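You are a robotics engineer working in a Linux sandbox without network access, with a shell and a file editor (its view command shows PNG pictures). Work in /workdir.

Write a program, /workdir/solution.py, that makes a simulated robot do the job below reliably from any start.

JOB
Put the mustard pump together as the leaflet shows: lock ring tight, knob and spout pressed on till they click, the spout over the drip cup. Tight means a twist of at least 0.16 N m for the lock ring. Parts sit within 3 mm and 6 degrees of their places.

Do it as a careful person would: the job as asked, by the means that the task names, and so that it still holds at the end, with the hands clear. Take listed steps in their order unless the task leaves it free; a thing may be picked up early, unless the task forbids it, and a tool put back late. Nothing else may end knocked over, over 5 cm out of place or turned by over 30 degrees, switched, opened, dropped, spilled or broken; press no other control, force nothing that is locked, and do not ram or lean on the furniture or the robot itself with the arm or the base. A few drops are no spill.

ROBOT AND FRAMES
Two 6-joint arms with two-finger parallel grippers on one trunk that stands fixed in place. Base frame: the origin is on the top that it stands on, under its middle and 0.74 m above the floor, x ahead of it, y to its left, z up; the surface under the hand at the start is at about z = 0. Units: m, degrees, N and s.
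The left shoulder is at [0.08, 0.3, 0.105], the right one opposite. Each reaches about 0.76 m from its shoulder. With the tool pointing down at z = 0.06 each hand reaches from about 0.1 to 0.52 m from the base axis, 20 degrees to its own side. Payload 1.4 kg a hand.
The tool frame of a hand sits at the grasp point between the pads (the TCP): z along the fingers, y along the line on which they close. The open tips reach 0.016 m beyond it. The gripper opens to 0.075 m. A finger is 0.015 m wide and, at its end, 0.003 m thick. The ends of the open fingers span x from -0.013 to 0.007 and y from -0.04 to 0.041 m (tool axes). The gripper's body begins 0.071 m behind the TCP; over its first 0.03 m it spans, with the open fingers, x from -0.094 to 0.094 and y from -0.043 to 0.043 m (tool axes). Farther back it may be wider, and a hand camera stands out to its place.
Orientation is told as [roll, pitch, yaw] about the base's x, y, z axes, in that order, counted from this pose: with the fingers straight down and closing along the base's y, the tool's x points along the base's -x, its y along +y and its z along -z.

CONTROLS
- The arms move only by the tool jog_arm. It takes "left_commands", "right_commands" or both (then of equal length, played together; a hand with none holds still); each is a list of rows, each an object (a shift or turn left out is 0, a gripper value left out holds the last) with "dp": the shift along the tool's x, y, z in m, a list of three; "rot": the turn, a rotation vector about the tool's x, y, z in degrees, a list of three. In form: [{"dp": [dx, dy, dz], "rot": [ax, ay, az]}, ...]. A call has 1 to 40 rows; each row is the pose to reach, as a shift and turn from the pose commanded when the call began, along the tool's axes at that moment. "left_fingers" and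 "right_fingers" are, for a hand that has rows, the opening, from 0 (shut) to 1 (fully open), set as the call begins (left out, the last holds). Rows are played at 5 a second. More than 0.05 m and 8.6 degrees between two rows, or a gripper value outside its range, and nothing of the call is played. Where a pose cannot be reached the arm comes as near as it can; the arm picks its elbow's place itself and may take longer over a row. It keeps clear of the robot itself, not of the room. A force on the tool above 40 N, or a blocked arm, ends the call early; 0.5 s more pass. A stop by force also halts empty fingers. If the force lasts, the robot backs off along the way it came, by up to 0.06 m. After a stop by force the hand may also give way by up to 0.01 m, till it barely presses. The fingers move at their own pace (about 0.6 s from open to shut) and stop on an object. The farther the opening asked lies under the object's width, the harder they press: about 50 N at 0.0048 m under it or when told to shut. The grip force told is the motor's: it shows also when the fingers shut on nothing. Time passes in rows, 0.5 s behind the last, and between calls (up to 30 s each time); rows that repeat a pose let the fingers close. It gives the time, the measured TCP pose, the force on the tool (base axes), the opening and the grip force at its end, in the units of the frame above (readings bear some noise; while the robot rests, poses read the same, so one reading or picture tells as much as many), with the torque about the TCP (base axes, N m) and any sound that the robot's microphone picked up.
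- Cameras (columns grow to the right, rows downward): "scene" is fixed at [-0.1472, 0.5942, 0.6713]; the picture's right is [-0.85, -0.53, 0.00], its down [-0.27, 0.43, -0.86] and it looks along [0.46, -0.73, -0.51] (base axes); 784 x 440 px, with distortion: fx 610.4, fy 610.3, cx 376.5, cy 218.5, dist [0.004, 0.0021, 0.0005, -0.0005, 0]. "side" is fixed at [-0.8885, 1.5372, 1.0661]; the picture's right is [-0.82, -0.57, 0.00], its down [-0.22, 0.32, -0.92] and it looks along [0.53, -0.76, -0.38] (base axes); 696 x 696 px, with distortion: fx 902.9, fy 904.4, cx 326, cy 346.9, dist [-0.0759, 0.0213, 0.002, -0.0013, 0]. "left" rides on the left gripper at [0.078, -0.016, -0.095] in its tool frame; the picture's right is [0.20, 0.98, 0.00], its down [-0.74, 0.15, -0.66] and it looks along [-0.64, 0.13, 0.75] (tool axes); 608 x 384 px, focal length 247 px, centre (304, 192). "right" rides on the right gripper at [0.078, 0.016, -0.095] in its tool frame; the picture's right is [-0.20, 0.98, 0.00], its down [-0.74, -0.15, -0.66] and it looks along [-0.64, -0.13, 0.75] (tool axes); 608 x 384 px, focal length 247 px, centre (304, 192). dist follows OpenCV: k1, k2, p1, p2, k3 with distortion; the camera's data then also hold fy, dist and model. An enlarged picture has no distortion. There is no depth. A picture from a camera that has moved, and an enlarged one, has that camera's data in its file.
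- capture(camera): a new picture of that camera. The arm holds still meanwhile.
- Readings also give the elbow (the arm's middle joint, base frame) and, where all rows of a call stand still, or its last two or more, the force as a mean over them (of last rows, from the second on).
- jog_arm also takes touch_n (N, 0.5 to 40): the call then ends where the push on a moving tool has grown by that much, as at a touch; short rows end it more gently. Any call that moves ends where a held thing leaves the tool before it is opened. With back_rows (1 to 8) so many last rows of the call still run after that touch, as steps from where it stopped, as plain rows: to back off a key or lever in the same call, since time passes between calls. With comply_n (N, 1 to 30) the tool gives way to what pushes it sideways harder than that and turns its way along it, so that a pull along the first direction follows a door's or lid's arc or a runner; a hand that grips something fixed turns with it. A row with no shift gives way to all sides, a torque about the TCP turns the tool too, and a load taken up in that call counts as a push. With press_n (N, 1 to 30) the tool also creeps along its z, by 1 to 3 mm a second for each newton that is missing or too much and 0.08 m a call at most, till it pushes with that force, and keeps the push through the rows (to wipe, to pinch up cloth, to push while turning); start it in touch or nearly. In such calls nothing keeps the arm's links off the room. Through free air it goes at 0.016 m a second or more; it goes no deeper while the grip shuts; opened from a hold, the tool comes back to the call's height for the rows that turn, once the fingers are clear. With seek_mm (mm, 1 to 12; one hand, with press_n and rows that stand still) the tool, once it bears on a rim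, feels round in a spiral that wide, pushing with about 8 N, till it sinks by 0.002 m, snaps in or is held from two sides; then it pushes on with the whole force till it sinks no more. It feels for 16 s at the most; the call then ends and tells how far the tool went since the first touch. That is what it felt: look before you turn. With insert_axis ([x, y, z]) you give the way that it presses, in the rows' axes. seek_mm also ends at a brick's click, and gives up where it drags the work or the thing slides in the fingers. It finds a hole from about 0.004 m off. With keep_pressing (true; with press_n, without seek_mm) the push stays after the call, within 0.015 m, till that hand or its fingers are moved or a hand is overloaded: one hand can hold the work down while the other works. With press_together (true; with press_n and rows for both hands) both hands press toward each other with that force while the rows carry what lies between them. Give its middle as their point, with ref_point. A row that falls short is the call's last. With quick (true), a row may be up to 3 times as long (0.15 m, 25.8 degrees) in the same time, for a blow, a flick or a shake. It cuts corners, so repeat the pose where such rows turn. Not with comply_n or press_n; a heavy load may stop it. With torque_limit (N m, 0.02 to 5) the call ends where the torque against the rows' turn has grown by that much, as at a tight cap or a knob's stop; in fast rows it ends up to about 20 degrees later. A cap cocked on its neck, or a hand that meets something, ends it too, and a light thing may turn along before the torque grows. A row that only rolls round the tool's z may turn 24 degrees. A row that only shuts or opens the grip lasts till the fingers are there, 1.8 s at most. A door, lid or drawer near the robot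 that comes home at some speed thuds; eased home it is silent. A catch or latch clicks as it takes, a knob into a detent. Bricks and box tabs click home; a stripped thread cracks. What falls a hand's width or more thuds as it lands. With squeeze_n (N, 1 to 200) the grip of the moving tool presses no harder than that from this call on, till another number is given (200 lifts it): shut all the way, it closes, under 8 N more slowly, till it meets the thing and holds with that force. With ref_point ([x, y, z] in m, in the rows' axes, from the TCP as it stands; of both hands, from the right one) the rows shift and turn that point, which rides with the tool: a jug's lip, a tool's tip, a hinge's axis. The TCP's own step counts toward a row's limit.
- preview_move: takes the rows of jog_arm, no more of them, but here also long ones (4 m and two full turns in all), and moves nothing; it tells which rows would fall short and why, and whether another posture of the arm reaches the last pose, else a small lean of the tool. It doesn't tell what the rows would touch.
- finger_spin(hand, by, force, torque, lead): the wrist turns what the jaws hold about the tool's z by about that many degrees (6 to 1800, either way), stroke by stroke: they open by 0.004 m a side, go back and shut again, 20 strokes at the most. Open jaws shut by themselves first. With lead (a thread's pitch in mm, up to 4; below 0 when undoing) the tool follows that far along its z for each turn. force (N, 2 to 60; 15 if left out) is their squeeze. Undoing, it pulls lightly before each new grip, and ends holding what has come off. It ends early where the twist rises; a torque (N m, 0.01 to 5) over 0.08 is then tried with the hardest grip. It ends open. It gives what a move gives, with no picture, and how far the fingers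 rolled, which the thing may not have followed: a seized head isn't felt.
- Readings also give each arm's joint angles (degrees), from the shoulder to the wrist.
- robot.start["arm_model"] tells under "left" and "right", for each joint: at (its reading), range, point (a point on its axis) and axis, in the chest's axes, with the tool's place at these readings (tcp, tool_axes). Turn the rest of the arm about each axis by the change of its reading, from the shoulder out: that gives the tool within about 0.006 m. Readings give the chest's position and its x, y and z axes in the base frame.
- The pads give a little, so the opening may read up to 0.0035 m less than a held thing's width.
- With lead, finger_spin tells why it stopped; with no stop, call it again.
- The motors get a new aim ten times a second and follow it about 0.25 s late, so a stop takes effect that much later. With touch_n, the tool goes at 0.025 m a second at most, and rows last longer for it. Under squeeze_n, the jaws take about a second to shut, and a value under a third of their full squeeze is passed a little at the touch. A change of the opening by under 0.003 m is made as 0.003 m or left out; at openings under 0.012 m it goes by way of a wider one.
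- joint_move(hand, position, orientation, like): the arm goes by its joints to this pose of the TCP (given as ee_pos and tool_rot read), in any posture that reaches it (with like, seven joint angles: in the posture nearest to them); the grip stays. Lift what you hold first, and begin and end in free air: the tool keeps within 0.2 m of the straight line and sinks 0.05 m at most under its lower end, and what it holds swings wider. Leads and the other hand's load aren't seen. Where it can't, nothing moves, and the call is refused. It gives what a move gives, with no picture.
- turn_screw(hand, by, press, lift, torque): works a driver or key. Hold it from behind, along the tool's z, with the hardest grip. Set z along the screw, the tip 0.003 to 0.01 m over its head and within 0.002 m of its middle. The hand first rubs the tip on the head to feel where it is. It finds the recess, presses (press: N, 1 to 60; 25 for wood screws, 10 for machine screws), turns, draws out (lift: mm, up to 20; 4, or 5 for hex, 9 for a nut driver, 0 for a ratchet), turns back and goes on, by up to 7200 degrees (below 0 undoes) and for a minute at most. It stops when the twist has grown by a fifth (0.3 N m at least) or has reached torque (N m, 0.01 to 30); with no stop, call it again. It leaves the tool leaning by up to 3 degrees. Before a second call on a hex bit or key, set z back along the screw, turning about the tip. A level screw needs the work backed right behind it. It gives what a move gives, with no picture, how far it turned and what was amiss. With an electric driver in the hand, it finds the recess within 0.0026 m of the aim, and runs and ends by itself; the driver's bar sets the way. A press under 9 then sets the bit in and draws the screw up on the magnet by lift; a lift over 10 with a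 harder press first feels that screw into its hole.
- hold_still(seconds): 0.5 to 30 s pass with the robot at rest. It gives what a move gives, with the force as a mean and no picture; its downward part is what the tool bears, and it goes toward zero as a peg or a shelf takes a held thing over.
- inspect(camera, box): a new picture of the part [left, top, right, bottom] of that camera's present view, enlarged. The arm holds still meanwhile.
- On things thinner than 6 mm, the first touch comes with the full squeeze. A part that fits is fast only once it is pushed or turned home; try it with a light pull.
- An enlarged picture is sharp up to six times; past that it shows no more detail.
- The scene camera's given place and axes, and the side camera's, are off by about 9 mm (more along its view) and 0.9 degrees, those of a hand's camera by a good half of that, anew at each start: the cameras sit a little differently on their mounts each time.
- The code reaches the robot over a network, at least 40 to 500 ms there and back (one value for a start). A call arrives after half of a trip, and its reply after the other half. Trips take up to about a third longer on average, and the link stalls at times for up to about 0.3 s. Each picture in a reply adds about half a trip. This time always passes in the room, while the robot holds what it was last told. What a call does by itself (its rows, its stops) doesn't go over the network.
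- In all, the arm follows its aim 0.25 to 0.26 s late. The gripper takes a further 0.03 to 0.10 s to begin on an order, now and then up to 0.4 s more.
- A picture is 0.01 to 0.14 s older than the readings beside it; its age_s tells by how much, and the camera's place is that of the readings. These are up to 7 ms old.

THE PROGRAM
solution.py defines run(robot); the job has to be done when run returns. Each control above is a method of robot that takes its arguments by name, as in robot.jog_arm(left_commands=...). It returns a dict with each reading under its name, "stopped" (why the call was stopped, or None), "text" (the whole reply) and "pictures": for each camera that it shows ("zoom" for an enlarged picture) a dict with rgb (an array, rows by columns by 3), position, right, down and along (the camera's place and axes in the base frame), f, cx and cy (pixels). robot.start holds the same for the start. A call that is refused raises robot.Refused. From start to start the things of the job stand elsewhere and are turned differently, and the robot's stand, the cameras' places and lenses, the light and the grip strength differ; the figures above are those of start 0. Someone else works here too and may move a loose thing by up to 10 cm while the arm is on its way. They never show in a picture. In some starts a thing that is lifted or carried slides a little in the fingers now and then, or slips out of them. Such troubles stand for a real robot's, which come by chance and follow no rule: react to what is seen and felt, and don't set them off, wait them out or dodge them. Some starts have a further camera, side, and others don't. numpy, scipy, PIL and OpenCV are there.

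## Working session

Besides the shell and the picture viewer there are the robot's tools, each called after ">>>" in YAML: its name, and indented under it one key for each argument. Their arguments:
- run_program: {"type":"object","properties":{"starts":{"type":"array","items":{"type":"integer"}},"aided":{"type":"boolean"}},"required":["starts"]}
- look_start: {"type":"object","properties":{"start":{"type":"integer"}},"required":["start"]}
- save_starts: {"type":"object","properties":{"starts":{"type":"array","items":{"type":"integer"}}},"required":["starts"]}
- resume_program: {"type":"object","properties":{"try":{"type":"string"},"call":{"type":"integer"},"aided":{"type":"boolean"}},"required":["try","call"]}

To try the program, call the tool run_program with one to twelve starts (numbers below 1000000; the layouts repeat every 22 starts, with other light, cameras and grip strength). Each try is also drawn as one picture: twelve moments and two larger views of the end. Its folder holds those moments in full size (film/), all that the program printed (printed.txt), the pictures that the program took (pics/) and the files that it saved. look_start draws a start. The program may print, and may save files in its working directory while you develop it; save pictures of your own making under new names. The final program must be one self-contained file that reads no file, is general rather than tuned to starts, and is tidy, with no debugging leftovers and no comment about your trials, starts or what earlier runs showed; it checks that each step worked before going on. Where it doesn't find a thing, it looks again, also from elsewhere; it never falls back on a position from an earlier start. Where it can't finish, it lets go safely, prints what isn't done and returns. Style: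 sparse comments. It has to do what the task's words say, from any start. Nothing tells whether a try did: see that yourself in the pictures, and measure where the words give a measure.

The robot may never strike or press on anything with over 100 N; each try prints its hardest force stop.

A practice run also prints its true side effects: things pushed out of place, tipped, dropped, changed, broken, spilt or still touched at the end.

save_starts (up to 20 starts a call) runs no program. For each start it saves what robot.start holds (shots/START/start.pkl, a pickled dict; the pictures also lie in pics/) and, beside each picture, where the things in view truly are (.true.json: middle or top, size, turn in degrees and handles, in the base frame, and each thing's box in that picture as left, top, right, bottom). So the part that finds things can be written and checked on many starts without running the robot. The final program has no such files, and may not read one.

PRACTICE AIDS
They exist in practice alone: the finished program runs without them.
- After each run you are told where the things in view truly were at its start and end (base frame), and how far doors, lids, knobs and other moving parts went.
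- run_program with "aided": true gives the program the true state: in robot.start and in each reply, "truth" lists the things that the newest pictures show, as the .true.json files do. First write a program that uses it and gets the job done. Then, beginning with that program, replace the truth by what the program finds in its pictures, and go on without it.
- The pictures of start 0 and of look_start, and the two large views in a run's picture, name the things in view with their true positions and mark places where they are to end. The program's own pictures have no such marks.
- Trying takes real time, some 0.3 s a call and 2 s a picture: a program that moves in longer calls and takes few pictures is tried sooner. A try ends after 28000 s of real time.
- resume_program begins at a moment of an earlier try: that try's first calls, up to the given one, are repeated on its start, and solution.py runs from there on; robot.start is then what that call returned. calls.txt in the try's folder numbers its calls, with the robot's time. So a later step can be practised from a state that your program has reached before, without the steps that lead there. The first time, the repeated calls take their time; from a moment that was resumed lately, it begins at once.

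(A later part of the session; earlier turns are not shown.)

```bash
cd /workdir && cat src/j_plan.py src/h_room.py
```

```text
# ---------------------------------------------------------------- choosing grips

SPINS = turn(EZ, np.arange(0, 360, 10) * DEG)
TILTS = turn(EY, np.arange(-180, 180, 7.5) * DEG)
DETOUR, TOUCH = 2.5, 1.5 * MM
SPOTS = np.vstack([grid(np.linspace(-0.11, 0.11, 7), np.linspace(-0.26, 0.26, 15), 0.012),
                   grid((-0.19, -0.23), np.linspace(-0.24, 0.24, 13), 0)])


@cache
def grips(part, hold):
    """The tool's poses in the part's frame, by kind and spin, and what each costs."""
    kinds = np.vstack([TILTS @ DOWN @ shift(-pad) for pad in hold.pads])
    G = hold.frame @ SPINS @ kinds[:, None]
    tried, itself = (G[:, :1] if part.round else G).reshape(-1, 4, 4), [(part.shape, np.eye(4))]
    free = clearance(itself, moved(tried, hand_balls("left", hold.width + 4 * MM)), 0.001) > 0
    for back in (0.015, 0.03, APPROACH):
        free[free] = clearance(itself, moved(drawn_back(tried[free], back), hand_balls("left", hold.open)), 0.003) > 0.002
    price = hold.price + 0.4 * (np.arange(len(kinds)) // len(TILTS))
    cost = np.where(free.reshape(len(kinds), -1), price[:, None], np.inf) * np.ones(len(SPINS))
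    useful = np.isfinite(cost).any(1)
    return G[useful].reshape(-1, 4, 4), cost[useful].ravel()


def strain(arm, ways, leeway=0.0):
    """Joint angles for rows of tool poses, and how awkward each row is: infinite if it is out of reach."""
    q, margin = arm.solve(ways)
    first, margin = q[..., 0, :], margin.min(-1)
    cost = (2 * ramp(margin, 12 * DEG, 3 * DEG) + 0.8 * np.abs(first[..., 4] - np.pi / 2) + 0.3 * np.abs(first[..., 5])
            + ramp(first[..., 0], 25 * DEG, 75 * DEG))
    return q, np.where(margin > (0 if leeway else 4 * DEG), cost, np.inf)


def effort(arm, ways, gap, things, least, leeway=0.0):
    """The cost of each row of tool poses: infinite unless all can be taken. Only the first may be tight.

    It costs more where the jar hides the place from the hand's camera, or is close to the back of the hand."""
    (q, cost), least = strain(arm, ways, leeway), least - leeway
    ok, room = np.flatnonzero(np.isfinite(cost)), np.full(len(ways), np.inf)
    for k in range(ways.shape[1]):
        for some in np.array_split(ok, len(ok) // 400 + 1) if len(ok) else ():
            room[some] = np.minimum(room[some], arm.room_left(q[some, k], things, gap, fine=True) - (k > 0) * 0.0015)
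        ok = ok[room[ok] > least]
    near = inv(arm.room.pose("well")) @ ways[ok]
    for k in range(3):
        cost[ok] += WELL.hides(near[:, 0, :3, 3], (near[:, k] @ arm.carried(arm.camera))[:, :3, 3])
    back = finger_balls(gap)[np.tile(FINGER_POINTS[:, 2] < -0.04, 2)]
    if len(ok):
        cost[ok] += 2 * ramp(clearance([(WELL, np.eye(4))], moved(near[:, 0], back), 0.012), 0.012, 0)
    return np.where(room > least, cost + 1.5 * ramp(room, 0.007, 0), np.inf)


def cheapest(options):
    return min(options, key=lambda option: option[0], default=(np.inf,))


class Planner:
    """Chooses grips. leeway is how much tighter than usual a grip may be."""

    def __init__(self, room):
        self.room, self.leeway, self.known, self.tried, self.failures = room, 0.0, {}, [], Counter()

    def goal(self, part):
        """Where a part belongs, going by the thing that takes it."""
        seat = self.room.pose("well") @ part.seat
        if part.base == "well":
            return seat
        mouth = part.seat[None, :3, 3] + part.entry * EZ
        offset = apply(self.room.pose(part.base) @ inv(part.base.seat), mouth) - apply(self.room.pose("well"), mouth)
        return shift(offset[0]) @ seat

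    def some_best(self, cost, count):
        """The cheapest entry and a few other cheap ones."""
        noise = self.room.rng.normal(size=(count, len(cost))) * np.linspace(0, 0.8, count)[:, None]
        return [k for k in np.unique((cost + noise).argmin(1)) if np.isfinite(cost[k])] if len(cost) else []

    def picking(self, arm, part, hold, tools, leeway=0.0):
        """The cost of taking or leaving a part at each tool pose. The fingertips may touch what it lies on."""
        things = [(s, raised(T, -TOUCH * (s is TABLE or s is BOARD))) for s, T in self.room.things(part)]
        ways = np.stack([tools, drawn_back(tools, APPROACH / 2), drawn_back(tools, APPROACH), raised(tools, 0.035)], 1)
        return effort(arm, ways, hold.open, things, -0.0005, self.leeway + leeway)

    def placing(self, arm, part, hold, G, leeway=0.0):
        """The cost of setting the part in with each grip, and the height at which to let go."""
        tools, things = self.goal(part) @ G, self.room.things(part)
        cost, drops = np.full(len(G), np.inf), np.zeros(len(G))
        for drop in part.drops if hold.final else ():
            k = np.flatnonzero(np.isinf(cost))
            low = raised(tools[k], drop)
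            ways = np.stack([low, drawn_back(low, APPROACH / 2), drawn_back(low, APPROACH),
                             raised(tools[k], max(part.entry, drop) + 0.015)], 1)
            cost[k], drops[k] = effort(arm, ways, hold.loose, things, 0.001, leeway) + 30 * (drop - part.drops[0]), drop
            k = k[np.isfinite(cost[k])]
            cost[k[clearance(things, moved(raised(tools[k], drop), finger_balls(hold.width)), 0.002) < 0.001 - leeway]] = np.inf
        if part in SNAPS:
            cost += 1.5 * ramp(softness(arm.hand, arm.solve(tools)[0]), 4.5 * MM, 7.5 * MM)
        return cost + 1.5 * np.arccos(-tools[:, 2, 2].clip(-1, 1)), drops

    def final_grips(self, arm, part, hold):
        """The cost of setting the part in with each of a hold's grips."""
        if (arm, hold) not in self.known:
            G, price = grips(part, hold)
            cost, ok = np.full(len(G), np.inf), np.isfinite(price)
            cost[ok] = self.placing(arm, part, hold, G[ok])[0]
            self.known[arm, hold] = np.repeat(cost.reshape(-1, len(SPINS)).min(1), len(SPINS)) if part.round else cost
        return self.known[arm, hold]

    def stroke(self, part):
        """The arm, the first grip and the angle of the longest clockwise turn round a seated part."""
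        hold, options = part.holds[0], []
        G, price = grips(part, hold)
        tools = self.goal(part) @ G
        ways = np.stack([tools, raised(tools, part.drops[0]), drawn_back(tools, APPROACH / 2)], 1)
        for arm in self.room.arms:
            cost = (effort(arm, ways, hold.loose, self.room.things(part), 0.002) + price).reshape(-1, len(SPINS))
            for count in range(4, 18):
                runs = np.mean([np.roll(cost, k, 1) for k in range(count + 1)], axis=0)
                options.append((2 * runs.min() - count, arm, G[runs.argmin()], count * 10 * DEG))
        if np.isinf(cheapest(options)[0]):
            raise Failed("no room to turn the " + part.name)
        return cheapest(options)[1:]

    def handover(self, arm, part, hold, G, n=2500):
        """The cost of passing a part to the other hand, the part's pose for that, and the other's hold and grip."""
        taker, rng, pairs, options = arm.other, self.room.rng, [], []
        giver = [solid for back in (0, 0.025, APPROACH) for solid in arm.solids(drawn_back(G, back), hold.loose)]
        for other in part.holds:
            H, price = grips(part, other)
            cost = price + self.final_grips(taker, part, other)
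            for back in (0, 0.025, APPROACH):
                ok = np.flatnonzero(np.isfinite(cost))
                gap = clearance(giver, moved(drawn_back(H[ok], back), hand_balls(taker.hand, other.open)), 0.03)
                cost[ok] += np.where(gap > 0.007, ramp(gap, 0.03, 0.007) * (1 + (back == 0)), np.inf)
            pairs += [(cost[k], other, H[k]) for k in self.some_best(cost, n // 300)]
        tools = (shift(rng.uniform((0.16, -0.16, 0.13), (0.42, 0.16, 0.36), (n, 3))) @ turn(EZ, rng.uniform(-np.pi, np.pi, n))
                 @ turn(EY, np.arccos(rng.uniform(-0.4, 1, n))) @ DOWN @ turn(EZ, rng.uniform(-np.pi, np.pi, n)))
        way = lambda T: np.stack([T, drawn_back(T, APPROACH)], 1)
        tools, things = tools[np.isfinite(strain(arm, way(tools))[1])], self.room.things(part)
        q, giving = strain(arm, way(tools))
        giving[arm.room_left(q[:, 0], things, load=moved(inv(G), part.balls)) < 0.025] = np.inf
        for cost, other, H in pairs:
            p, taking = strain(taker, way(tools @ inv(G) @ H))
            total = cost + 0.6 * (giving + taking) + 3 * tools[:, 2, 3]
            for k in np.argsort(total)[:8]:
                if (np.isfinite(total[k]) and taker.room_left(p[k], things, other.open).min() > 0.025
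                        and taker.room_left(p[k, 1:], [arm.cloud(q[k, 0], hold.width)], other.open)[0] > 0.02):
                    options.append((total[k] - 1.5, tools[k] @ inv(G), other, H))
                    break
        return self.handover(arm, part, hold, G, 4 * n) if pairs and not options and n < 10000 else cheapest(options)

    def free_places(self, part, posture):
        """Free poses of a part round the board, given its posture over the origin."""
        room = self.room
        wide = np.vstack([moved(posture, part.balls[::2]) + [x, y, 4 * MM, 0] for x in (-0.012, 0.012) for y in (-0.012, 0.012)])
        steady = (SPOTS[:, 2] == 0) | (np.abs(SPOTS[:, :2]) < np.array([0.15, 0.3]) - 0.7 * part.shape.radius).all(1)
        T = room.pose("board") @ shift(room.rng.choice(SPOTS[steady], 500)) @ turn(EZ, room.rng.uniform(0, 7, 500))
        return T[clearance(room.things(part), moved(T, wide), 0.003) > 0.002][:150] @ posture

    def resting_places(self, part):
        """Free poses in which to put a part down, and the cost of fitting it from each."""
        if part not in self.known:
            room, places, costs = self.room, [], []
            for tilt in part.rests:
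                T = self.free_places(part, rest(part, tilt))
                best = np.full(len(T), np.inf)
                for arm in room.arms:
                    for hold in part.holds:
                        G, price = grips(part, hold)
                        price = price + self.final_grips(arm, part, hold)
                        G, price = G[np.isfinite(price)], price[np.isfinite(price)]
                        ok = clearance([(TABLE, np.eye(4))], moved(rest(part, tilt) @ G, hand_balls(arm.hand, hold.open))) > -TOUCH
                        if ok.any() and len(T):
                            tools = T[:, None] @ G[ok]
                            k = np.argsort(price[ok] + strain(arm, tools[:, :, None])[1], axis=1)[:, :4]
                            cost = self.picking(arm, part, hold, tools[np.arange(len(T))[:, None], k].reshape(-1, 4, 4))
                            best = np.minimum(best, (cost.reshape(k.shape) + price[ok][k]).min(1))
                places.append(T)
                costs.append(best + (part.round and tilt != 0))
            self.known[part] = np.vstack(places), np.concatenate(costs)
        return self.known[part]

    def putting_down(self, arm, part, hold, G, at_worst=np.inf):
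        """The cost of putting a part down and fitting it from there, and its pose there."""
        T, cost = self.resting_places(part)
        cost = np.minimum(cost, at_worst)
        ok = np.flatnonzero(np.isfinite(cost))
        cost[ok] += 0.6 * self.picking(arm, part, hold, T[ok] @ G)
        return cheapest(zip(cost, T))

    def onward(self, arm, part, hold, G, leeway=0.0):
        """The cheapest way on with a part in a hand: its cost, the step's name and its arguments."""
        spins = SPINS if part.round else SPINS[:1]
        cost, drops = self.placing(arm, part, hold, spins @ G, leeway)
        options = [(cost.min() + 1.5 * self.failures["place"] ** 2, "place", spins[cost.argmin()], drops[cost.argmin()])]
        if options[0][0] > 7:
            for name, (cost, *how) in (("hand_over", self.handover(arm, part, hold, G) if part is not LID else (np.inf,)),
                                       ("put_down", self.putting_down(arm, part, hold, G))):
                options.append((cost + DETOUR + 1.5 * self.failures[name] ** 2, name, *how))
        return cheapest(options)

    def first_grip(self, part):
        """The cost of fitting a part, and the arm, hold and grip with which to pick it up."""
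        options, picks, self.known, self.failures = [], [], {}, Counter()
        for arm in self.room.arms:
            for hold in part.holds:
                G, cost = grips(part, hold)
                tools, cost = self.room.pose(part) @ G, cost.copy()
                cost[tools[:, 2, 2] > 0.1] = np.inf
                for T in self.tried:
                    cost += 1.5 * ramp(np.abs(tools - T)[:, :3] @ [0.5, 0.5, 0.5, 30] @ np.ones(3), 1.2, 0)
                ok = np.isfinite(cost)
                cost[ok] += self.picking(arm, part, hold, tools[ok])
                if np.isfinite(cost).any():
                    total = cost + self.final_grips(arm, part, hold)
                    options.append((total.min(), arm, hold, G[total.argmin()]))
                    picks += [(cost[k], arm, hold, G[k]) for k in self.some_best(cost, 5)]
        for cost, arm, hold, G in sorted(picks, key=lambda pick: pick[0])[:10]:
            if cost + DETOUR + 3 < cheapest(options)[0]:
                options.append((cost + self.onward(arm, part, hold, G)[0], arm, hold, G))
        return cheapest(options)


# ---------------------------------------------------------------- the room

def grid(xs, ys, z):
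    return np.array([(x, y, z) for x in xs for y in ys], float)


WORKTOP = grid(np.linspace(-0.27, 0.18, 12), np.linspace(-0.42, 0.42, 22), 0.03)
LANDMARKS = np.vstack([grid((-0.15, 0.15), np.linspace(-0.3, 0.3, 7), 0.02), grid((-0.07, 0, 0.07), (-0.06, 0, 0.06), 0.15),
                       grid((-0.15, -0.07, 0.08), (-0.07, 0.07), 0.03)])


def correlation(marks, values):
    """Of each row of marks with the values."""
    share = marks.mean(1)
    return marks @ (values - values.mean()) / len(values) / np.sqrt(share * (1 - share) * values.var() + 1e-5)


def doubt_of(part, T, mm, deg, axes=np.eye(4), pivot=None):
    """A covariance for a part at T, less the turns that leave a round part as it is."""
    cov, A = spread(mm, deg, inv(axes) @ T, part.shape.centre if pivot is None else pivot), np.eye(6)
    for k in () if part in (LID, SPRING, SPOUT) else (3, 4, 5) if part is BALL else (5,):
        A[:, k] = np.r_[np.cross(np.eye(3)[k - 3], part.shape.centre), 0, 0, 0]
    return A @ cov @ A.T + 1e-10 * np.eye(6)


class Room:
    """The robot, what it knows of its surroundings, and its ways of looking."""

    def __init__(self, robot):
        self.robot, self.belief, self.rng = robot, Belief(), np.random.default_rng(1)
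        self.arms, self.mounts, self.lenses, self.greys = [], {}, {}, {}
        self.heard, self.wary, self.leaflet, self.cloths = "", True, (LEAFLET_ANYWHERE, LEAFLET_AT), []
        self.read(robot.start)
        self.arms = [Arm(self, hand) for hand in SIDE]
        for arm in self.arms:
            pic = self.lenses[arm.camera] = Picture(robot.start["pictures"][arm.hand])
            self.mounts[arm.camera] = inv(read_tool(robot.start, arm.hand)) @ pic.T
            self.belief.put(arm.camera, arm.hand, pic.T, spread((3.5, 3.5, 5.5), 0.35))
        pic = self.lenses["scene"] = Picture(robot.start["pictures"]["scene"])
        self.belief.put("scene", None, pic.T, spread((6, 6, 12), 0.6))
        self.belief.put("board", None, shift([0.35, -0.05, 0]), spread((50, 150, 0.3), (0.03, 0.03, 1.5)))
        self.belief.put("well", "board", shift([0.35, -0.05, 0.012]), spread((6, 6, 0.1), (0.03, 0.03, 3.5)))

    def read(self, reply):
        for hand in SIDE:
            self.belief.set_joints(hand, inverse(hand, read_tool(reply, hand))[0])
        for arm in self.arms:
            arm.gap = reply[arm.hand + "_finger_gap"]
        self.last, self.heard = reply, self.heard + str(reply.get("heard", ""))
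        return reply

    def clicked(self):
        return "snap" in self.heard or "click" in self.heard

    def pose(self, name):
        return self.belief.pose(name)

    def shape(self, name):
        return {"board": BOARD, "well": WELL}.get(name) or name.shape

    def hang(self, part, parent, T, mm, deg, axes=np.eye(4)):
        """Sets where a part is and on what, with the doubt along the given axes."""
        self.belief.put(part, parent, T, doubt_of(part, T, mm, deg, axes))

    def forget(self, part):
        self.belief.frames.pop(part, None)

    def loosen(self, part, mm, deg, axes=np.eye(4)):
        self.belief.renew(part, doubt_of(part, self.pose(part), mm, deg, axes), 1.0)

    def loosen_well(self, mm=2.0, deg=1.5):
        self.belief.renew("well", spread((mm, mm, 0), (0, 0, deg)), 1.0)

    def solids(self, *without):
        """The board, the well and the parts whose places are known."""
        return [(self.shape(name), self.pose(name)) for name in ["board", "well"] + PARTS
                if name in self.belief and name not in without]

    def things(self, *without):
        """Everything that an arm has to keep clear of."""
        B = self.pose("board")
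        round_board = [(s, B @ T) for s, T in [self.leaflet] + self.cloths] + [(s, B) for s in [WALL] + OUTSKIRTS]
        return FIXTURES + round_board + self.solids(*without) + [(UNSEARCHED, np.eye(4))] * self.wary

    def screens(self, *without):
        """What may hide a thing from a camera."""
        return [(BOARD_HOLDERS if s is BOARD else s, T) for s, T in self.solids(*without)] + FIXTURES[1:]

    def picture(self, camera, points=None):
        """A new picture, enlarged round the points if there are any."""
        name, lens = camera.split()[0], self.lenses[camera]
        if points is None:
            data = self.robot.capture(camera=name)["pictures"][name]
        else:
            lens.T = self.pose(camera)
            u = lens.project(points)[0].clip(0, lens.size)
            half = np.minimum(np.maximum(np.ptp(u, axis=0) / lens.size, 1 / 6).max(), 1) * lens.size / 2
            middle = ((u.min(0) + u.max(0)) / 2).clip(half, lens.size - half)
            box = np.r_[middle - half, middle + half].round().astype(int).tolist()
            data = self.robot.inspect(camera=name, box=box)["pictures"]["zoom"]
        pic = Picture(data)
        pic.camera = camera
        for arm in self.arms:
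            if arm.camera == camera:
                self.belief.set_joints(name, inverse(name, pic.told @ inv(self.mounts[camera]))[0])
                pic.blockers = self.blockers(arm, arm.gap)
        pic.T, pic.grey = self.pose(camera), self.greys.get(camera, pic.grey)
        pic.on_board = inv(self.pose("board")) @ pic.T
        pic.blockers += [(s, inv(pic.T) @ T) for arm in self.arms if arm.camera != camera for s, T in arm.solids()]
        return pic

    def blockers(self, arm, gap):
        B = inv(arm.carried(arm.camera))
        return [(FINGERS[side], B @ shift([0, side * gap / 2, 0])) for side in (1, -1)] + [(PALM, B)]

    def observe(self, pic, name, least=0.45, searches=1, without=(), hint=None):
        """Fits a thing in a picture and, if it is really seen there, takes that in. Gives the fit.

        hint is a rough pose of the thing before the camera, from which to search."""
        pic.T = self.pose(pic.camera)
        cov, start = self.belief.doubt(pic.camera, name), None
        if hint is not None:
            start = pic.T @ hint, np.linalg.inv(np.linalg.inv(cov) + np.linalg.inv(spread(10, 2, pivot=inv(hint)[:3, 3] / 2)))
        attempt = lambda cov, searches: fit_pose(self.shape(name), self.pose(name), [pic], cov, self.screens(name, *without),
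                                                 start, searches, (0.3 + 0.5 * (name == "board")) * MM)
        fit = attempt(cov, searches)
        if fit.score < 0.55 and fit.count > 60 and hint is None:
            wider = attempt(9 * cov, 2)
            if wider.score > max(fit.score + 0.15, 0.6) and wider.count > 0.8 * fit.count:
                self.belief.widen(pic.camera, name, 2.5)
                fit = wider
        fit.good = fit.score > least and fit.count > 20
        if fit.good:
            self.belief.absorb(pic.camera, name, inv(pic.T) @ fit.T, 0.25 * ramp(fit.score, 0.25, 0.65) ** 2 * fit.info)
            pic.T = self.pose(pic.camera)
        return fit

    def sight_fingers(self, arm):
        """Finds how the camera sits on the hand, from the open fingers."""
        pic = self.picture(arm.camera, apply(arm.tool(), np.array([[0, 0.06, -0.03], [0, -0.06, -0.03], [0, 0, 0.04]])))
        pic.blockers = []
        fit = fit_pose(OPEN_FINGERS, arm.tool(), [pic], self.belief.doubt(arm.camera, arm.hand))
        if fit.score > 0.6:
            self.belief.absorb(arm.camera, arm.hand, inv(pic.T) @ fit.T, fit.info)
        return fit.score > 0.6

    def spot_board(self, pic):
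        """The board's rough pose before a camera: where it and the jar cover the picture's blue and yellow."""
        u = self.rng.uniform(0, 1, (2500, 2)) * pic.size
        u = u[pic.sees(pic.ground(u, 0.05))]
        F, rays = pic.colour(pic.rgb_at(u, 1)), pic.rays(u).astype(np.float32)
        blue, yellow = ramp(F[:, 2] - F[:, 1], 0, 0.55), likeness(F, "yellow")
        T0, root = inv(pic.T) @ self.pose("board"), np.linalg.cholesky(self.belief.doubt(pic.camera, "board"))
        best, tried, scores = np.zeros(6), np.zeros((0, 6)), np.zeros(0)
        scatter = 1.3 * np.eye(6)
        for count in (900, 400, 300, 300, 200, 200):
            z = best + self.rng.normal(size=(count, 6)) @ scatter.T
            B = inv(T0 @ twist(z @ root.T)).astype(np.float32)
            eye, d = B[:, :3, 3:], B[:, :3, :3] @ rays.T + 1e-9
            lo, hi = ((np.float32(corner)[:, None] * MM - eye) / d for corner in ((-65, -55, 24), (65, 55, 142)))
            jar = np.minimum(lo, hi).max(1) < np.maximum(lo, hi).min(1)
            X = np.abs(eye[:, :2] + d[:, :2] * (0.012 - eye[:, 2:]) / np.minimum(d[:, 2:], -1e-3))
            board = (X[:, 0] < 0.15) & (X[:, 1] < 0.3) & ~jar
            score = correlation(board, blue) + 0.5 * correlation(jar, yellow) - 0.003 * (z * z).sum(1)
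            tried, scores = np.vstack([tried, z]), np.r_[scores, score]
            top = tried[np.argsort(-scores)[:20]]
            best, scatter = top[:5].mean(0), 1.2 * np.linalg.cholesky(np.cov(top.T) + 1e-6 * np.eye(6))
        return T0 @ twist(root @ best)

    def balance(self, pic, board):
        """Sets a picture's grey from the board's colour."""
        X = apply(board, grid(np.linspace(-0.14, 0.14, 15), np.linspace(-0.29, 0.29, 30), 0.012))
        X = X[pic.sees(X, [(WELL, board @ shift([0, 0, 0.012]))])]
        if len(X) > 40:
            pic.grey = pic.grey + np.median(pic.colour(pic.rgb_at(pic.project(X)[0])), axis=0) - BOARD_COLOUR

    def register(self, pic):
        """Sets a picture right by the well and the board. Tells whether either was seen."""
        pic.T = self.pose(pic.camera)
        unsure = np.trace(self.belief.doubt("board", pic.camera)[3:, 3:]) > (1.2 * DEG) ** 2 or not self.greys
        board = self.spot_board(pic) if unsure else inv(pic.T) @ self.pose("board")
        self.balance(pic, pic.T @ board)
        seen = False
        for name in ("well", "board", "well"):
            hint = board @ inv(self.pose("board")) @ self.pose(name) if unsure and not seen else None
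            seen |= self.observe(pic, name, 0.5 if unsure else 0.42, 2, hint=hint).good
        if seen:
            self.balance(pic, self.pose("board"))
            self.greys[pic.camera] = pic.grey
        pic.on_board = inv(self.pose("board")) @ pic.T
        return seen

    def placed(self, pics):
        """Brings earlier pictures up to date with the board's place."""
        for pic in pics:
            pic.T = self.pose("board") @ pic.on_board
        return pics

    def fit_leaflet(self, pics):
        B = self.pose("board")
        fit = fit_pose(CARD, B @ LEAFLET_AT, self.placed(pics), spread((7, 30, 0.7), (0.05, 0.1, 1.5), LEAFLET_AT),
                       self.screens("board"), searches=3, slack=2 * MM)
        if fit.score > 0.6:
            self.leaflet = LEAFLET, inv(B) @ fit.T

    def high_views(self, arm, cells, count=250):
        """Random postures well above the table: joint angles, and how well each shows each cell."""
        q = self.rng.uniform(np.array([-70, -40, 45, 35, 45, -112]) * DEG, np.array([80, 45, 125, 84, 135, 112]) * DEG,
                             (40 * count, 6))
        C = arm.tool(q) @ arm.carried(arm.camera)
        Y = apply(inv(C), cells[:: len(cells) // 20 + 1])
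        ahead = ((np.abs(Y[..., 0]) < Y[..., 2]) & (np.abs(Y[..., 1] / Y[..., 2] + 0.35) < 0.4)).mean(1)
        low = moved(arm.tool(q), hand_balls(arm.hand, OPENING, False))
        height = (low[..., 2] - low[..., 3]).min(1)
        keep = np.flatnonzero((ahead > 0.3) & (height > 0.19) & (height < 0.32))[:2 * count]
        keep = keep[arm.room_left(q[keep], self.things() + [arm.other.cloud()], OPENING) > 0.035][:count]
        lens, worth = self.lenses[arm.camera], []
        lens.blockers = self.blockers(arm, OPENING)
        for lens.T in C[keep]:
            ray = lens.T[:3, 3] - cells
            worth.append(lens.sees(cells, self.solids("board")) * (unit(ray)[:, 2] * 0.35 / length(ray).clip(0.3)) ** 2)
        return q[keep], C[keep, :3, 3], np.array(worth)

    def survey(self, arm, cells, count, pics):
        """Takes pictures from above that add the most to what the pictures so far show of the cells."""
        q, eyes, worth = self.high_views(arm, cells)
        if not len(q):
            return
        rays = unit(eyes[:, None] - cells)
        for _ in range(count):
            known = np.zeros(worth.shape)
            for pic in pics:
                alike = ramp((rays * unit(pic.T[:3, 3] - cells)).sum(-1), 0.5, 1)
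                known += pic.sees(cells, self.solids("board")) * (0.3 + alike)
            gain = (worth * np.exp(-known)).sum(1)
            k = (gain * (1 - 0.05 * np.abs(q - arm.q).max(1))).argmax()
            worth[np.abs(q - q[k]).max(1) < 20 * DEG] = 0
            try:
                arm.travel(q[k], OPENING)
            except NoWay:
                continue
            pic = self.picture(arm.camera)
            if self.register(pic):
                pics.append(pic)
            else:
                self.belief.renew(arm.hand, np.diag(JOINT_OFFSETS ** 2) / 4, 1.0)

    def post(self, arm, points, avoid=(), beside=(), without=(), height=(10, 60), distance=(0.2, 0.33), n=5000):
        """Brings an arm to where its camera sees the points well, and across the views from beside."""
        middle, draw, things = points.mean(0), self.rng.uniform, self.things() + [arm.other.cloud(), *avoid]
        free = lambda q: q[arm.room_left(q, things, OPENING) > 0.028]
        q = free(arm.q[None])
        for farther, aslant in ((1, 0), (1.5, 0), (1.3, 15 * DEG)):
            if len(q) < 150:
                rays = turn(EZ, draw(0, 2 * np.pi, n)) @ turn(EY, np.pi / 2 + draw(*height, n) * DEG) @ turn(EZ, draw(0, 2 * np.pi, n))
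                C = (shift(middle) @ rays @ shift(-np.outer(draw(*distance, n) * farther, EZ))
                     @ turn(EY, draw(-2, 2, n) * aslant) @ turn(EX, draw(-1, 1, n) * aslant - 15 * DEG))
                more, margin = arm.solve(C @ inv(arm.carried(arm.camera)))
                q = np.vstack([q, free(more[margin > 5 * DEG][:600])])[:150]
        lens, screens, worth = self.lenses[arm.camera], self.screens(*without) + arm.other.solids() + list(avoid), []
        lens.blockers = self.blockers(arm, OPENING)
        for lens.T in arm.tool(q) @ arm.carried(arm.camera):
            ray = lens.T[:3, 3] - middle
            across = [length(np.cross(unit(ray[:2]).tolist() + [0], unit((eye - middle) * [1, 1, 0]))) for eye in beside]
            worth.append(lens.sees(points, screens).mean() * (0.5 + 0.5 * min(across, default=1)) - 0.5 * length(ray))
        for k in np.argsort(0.06 * np.abs(q - arm.q).max(1) - worth - 0.06 * (q == arm.q).all(1))[:3]:
            try:
                return arm.travel(q[k], OPENING)
            except NoWay:
                pass

    def around(self, name, T=None, margin=0.012):
        """The corners of a box round a thing."""
        shape = self.shape(name)
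        lo, hi = shape.lo - margin, shape.hi + margin
        corners = np.vstack([grid((lo[0], hi[0]), (lo[1], hi[1]), z) for z in (lo[2], hi[2])])
        return apply(self.pose(name) if T is None else T, corners)

    def calibrate(self):
        """Raises the arms, finds the board and takes the first pictures of it."""
        for arm in self.arms:
            up = arm.solve(raised(arm.tool(), 0.07))[0].clip(LIMITS[0], LIMITS[1] - 3 * DEG)
            arm.follow(arm.rows([up, np.r_[up[0], RAISED[1:]], np.r_[REST[0], RAISED[1:]], REST]), fingers=OPENING)
        scene = self.overview()
        pics = [scene] if self.register(scene) else []
        for arm in self.arms:
            self.sight_fingers(arm)
            self.survey(arm, apply(self.pose("board"), LANDMARKS), 1, pics)
            self.survey(arm, apply(self.pose("board"), WORKTOP), 4, pics)
            self.sight_fingers(arm)
            arm.park()
        self.fit_leaflet(pics)
        return pics

    def look_round(self, cells, pics, arms):
        """Adds pictures of the cells from the arms that are near them."""
        for arm in arms:
            if (SIDE[arm.hand] * cells[:, 1]).max() > -0.1:
                self.survey(arm, cells, 3, self.placed(pics))
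            arm.park()
        scene = self.overview()
        return pics + [scene] if self.register(scene) else pics

    def overview(self):
        return self.picture("scene", apply(self.pose("scene"), np.array([[-1, -1, 0.1], [1, 1, 0.1]])))
```

```bash
cd /workdir && ls runs/054_start29 | grep -v pkl; ls runs/054_start29/pics | head -30; ls runs/054_start29/pics | wc -l; sed -n 578,602p runs/054_start29/calls.txt | cut -c1-200
```

```text
calls.txt
film
film.png
log.txt
o1070_s_barrel.jpg
o1070_s_lid.jpg
o1071_l_spring.jpg
o1072_s_spring.jpg
o1074_l_spring.jpg
o1077_l_spring.jpg
o1080_l_spring.jpg
o1083_l_spring.jpg
o1089_l_spring.jpg
o1229_s_barrel.jpg
o1229_s_lid.jpg
o1230_r_spring.jpg
o1233_r_spring.jpg
o1236_r_spring.jpg
o1239_r_spring.jpg
o1242_r_spring.jpg
o1248_r_spring.jpg
o1392_s_barrel.jpg
o1392_s_lid.jpg
o1393_l_spring.jpg
o1396_l_spring.jpg
o1399_l_spring.jpg
o1402_l_spring.jpg
o1405_l_spring.jpg
o1411_l_spring.jpg
o1558_s_barrel.jpg
o1558_s_lid.jpg
o1559_l_spring.jpg
o1560_s_spring.jpg
o1562_l_spring.jpg
o1565_l_spring.jpg
o1568_l_spring.jpg
o1571_l_spring.jpg
o1577_l_spring.jpg
o1717_s_lid.jpg
o1718_r_spring.jpg
o1719_s_spring.jpg
o1721_r_spring.jpg
o1724_r_spring.jpg
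o1727_r_spring.jpg
o1730_r_spring.jpg
o1736_r_spring.jpg
o1814_s_barrel.jpg
o1814_s_lid.jpg
o1852_s_barrel.jpg
o1852_s_lid.jpg
o1853_r_spring.jpg
o1854_s_spring.jpg
o1856_r_spring.jpg
o1858_r_spring.jpg
o1867_r_spring.jpg
o1888_s_barrel.jpg
o1888_s_lid.jpg
o1889_r_spring.jpg
o1890_s_spring.jpg
o1892_r_spring.jpg
o1894_r_spring.jpg
o1897_r_spring.jpg
o1902_l_barrel.jpg
o1902_l_lid.jpg
o1902_l_spring.jpg
o1902_r_barrel.jpg
o1902_r_spring.jpg
o1902_s_barrel.jpg
o1902_s_lid.jpg
o1902_s_spring.jpg
o1907_l_barrel.jpg
o1907_l_lid.jpg
o1907_l_spring.jpg
o1907_r_barrel.jpg
o1907_r_lid.jpg
o1907_r_spring.jpg
o1912_l_barrel.jpg
o1912_l_lid.jpg
o1912_l_spring.jpg
o1912_r_barrel.jpg
o1912_r_lid.jpg
o1912_r_spring.jpg
o1922_r_barrel.jpg
o1922_r_lid.jpg
o1922_r_spring.jpg
o585_s_barrel.jpg
o585_s_lid.jpg
o586_l_spring.jpg
o587_s_spring.jpg
o589_l_spring.jpg
o592_l_spring.jpg
o595_l_spring.jpg
o598_l_spring.jpg
o604_l_spring.jpg
o751_s_lid.jpg
o752_r_spring.jpg
o753_s_spring.jpg
o755_r_spring.jpg
o758_r_spring.jpg
o761_r_spring.jpg
o764_r_spring.jpg
o770_r_spring.jpg
o910_s_barrel.jpg
o910_s_lid.jpg
o911_r_spring.jpg
o912_s_spring.jpg
o914_r_spring.jpg
o917_r_spring.jpg
o920_r_spring.jpg
o923_r_spring.jpg
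o929_r_spring.jpg
pics
printed.txt
solution.py
1000_zoom.json
1000_zoom.png
1002_left.json
1002_left.png
1004_left.json
1004_left.png
1006_left.json
1006_left.png
1011_right.json
1011_right.png
1013_right.json
1013_right.png
1015_right.json
1015_right.png
1017_zoom.json
1017_zoom.png
1019_left.json
1019_left.png
1020_zoom.json
1020_zoom.png
1022_left.json
1022_left.png
1023_zoom.json
1023_zoom.png
1025_left.json
1025_left.png
1026_zoom.json
1026_zoom.png
1028_right.json
1028_right.png
1488
578 1390.9 s joint_move
579 1396.3 s jog_arm
580 1396.7 s capture
581 1397.3 s inspect
582 1400.9 s jog_arm
583 1401.2 s capture
584 1401.8 s inspect
585 1405.7 s jog_arm
586 1406.1 s capture
587 1406.8 s inspect
588 1437.9 s joint_move
589 1444.2 s jog_arm
590 1444.5 s capture
591 1445.1 s inspect
592 1445.7 s inspect
593 1446.2 s inspect
594 1448.7 s jog_arm
595 1449.0 s inspect
596 1451.9 s jog_arm
597 1453.5 s jog_arm
598 1453.8 s inspect
599 1455.9 s jog_arm
600 1457.7 s jog_arm
601 1458.1 s inspect
602 1460.1 s jog_arm
```

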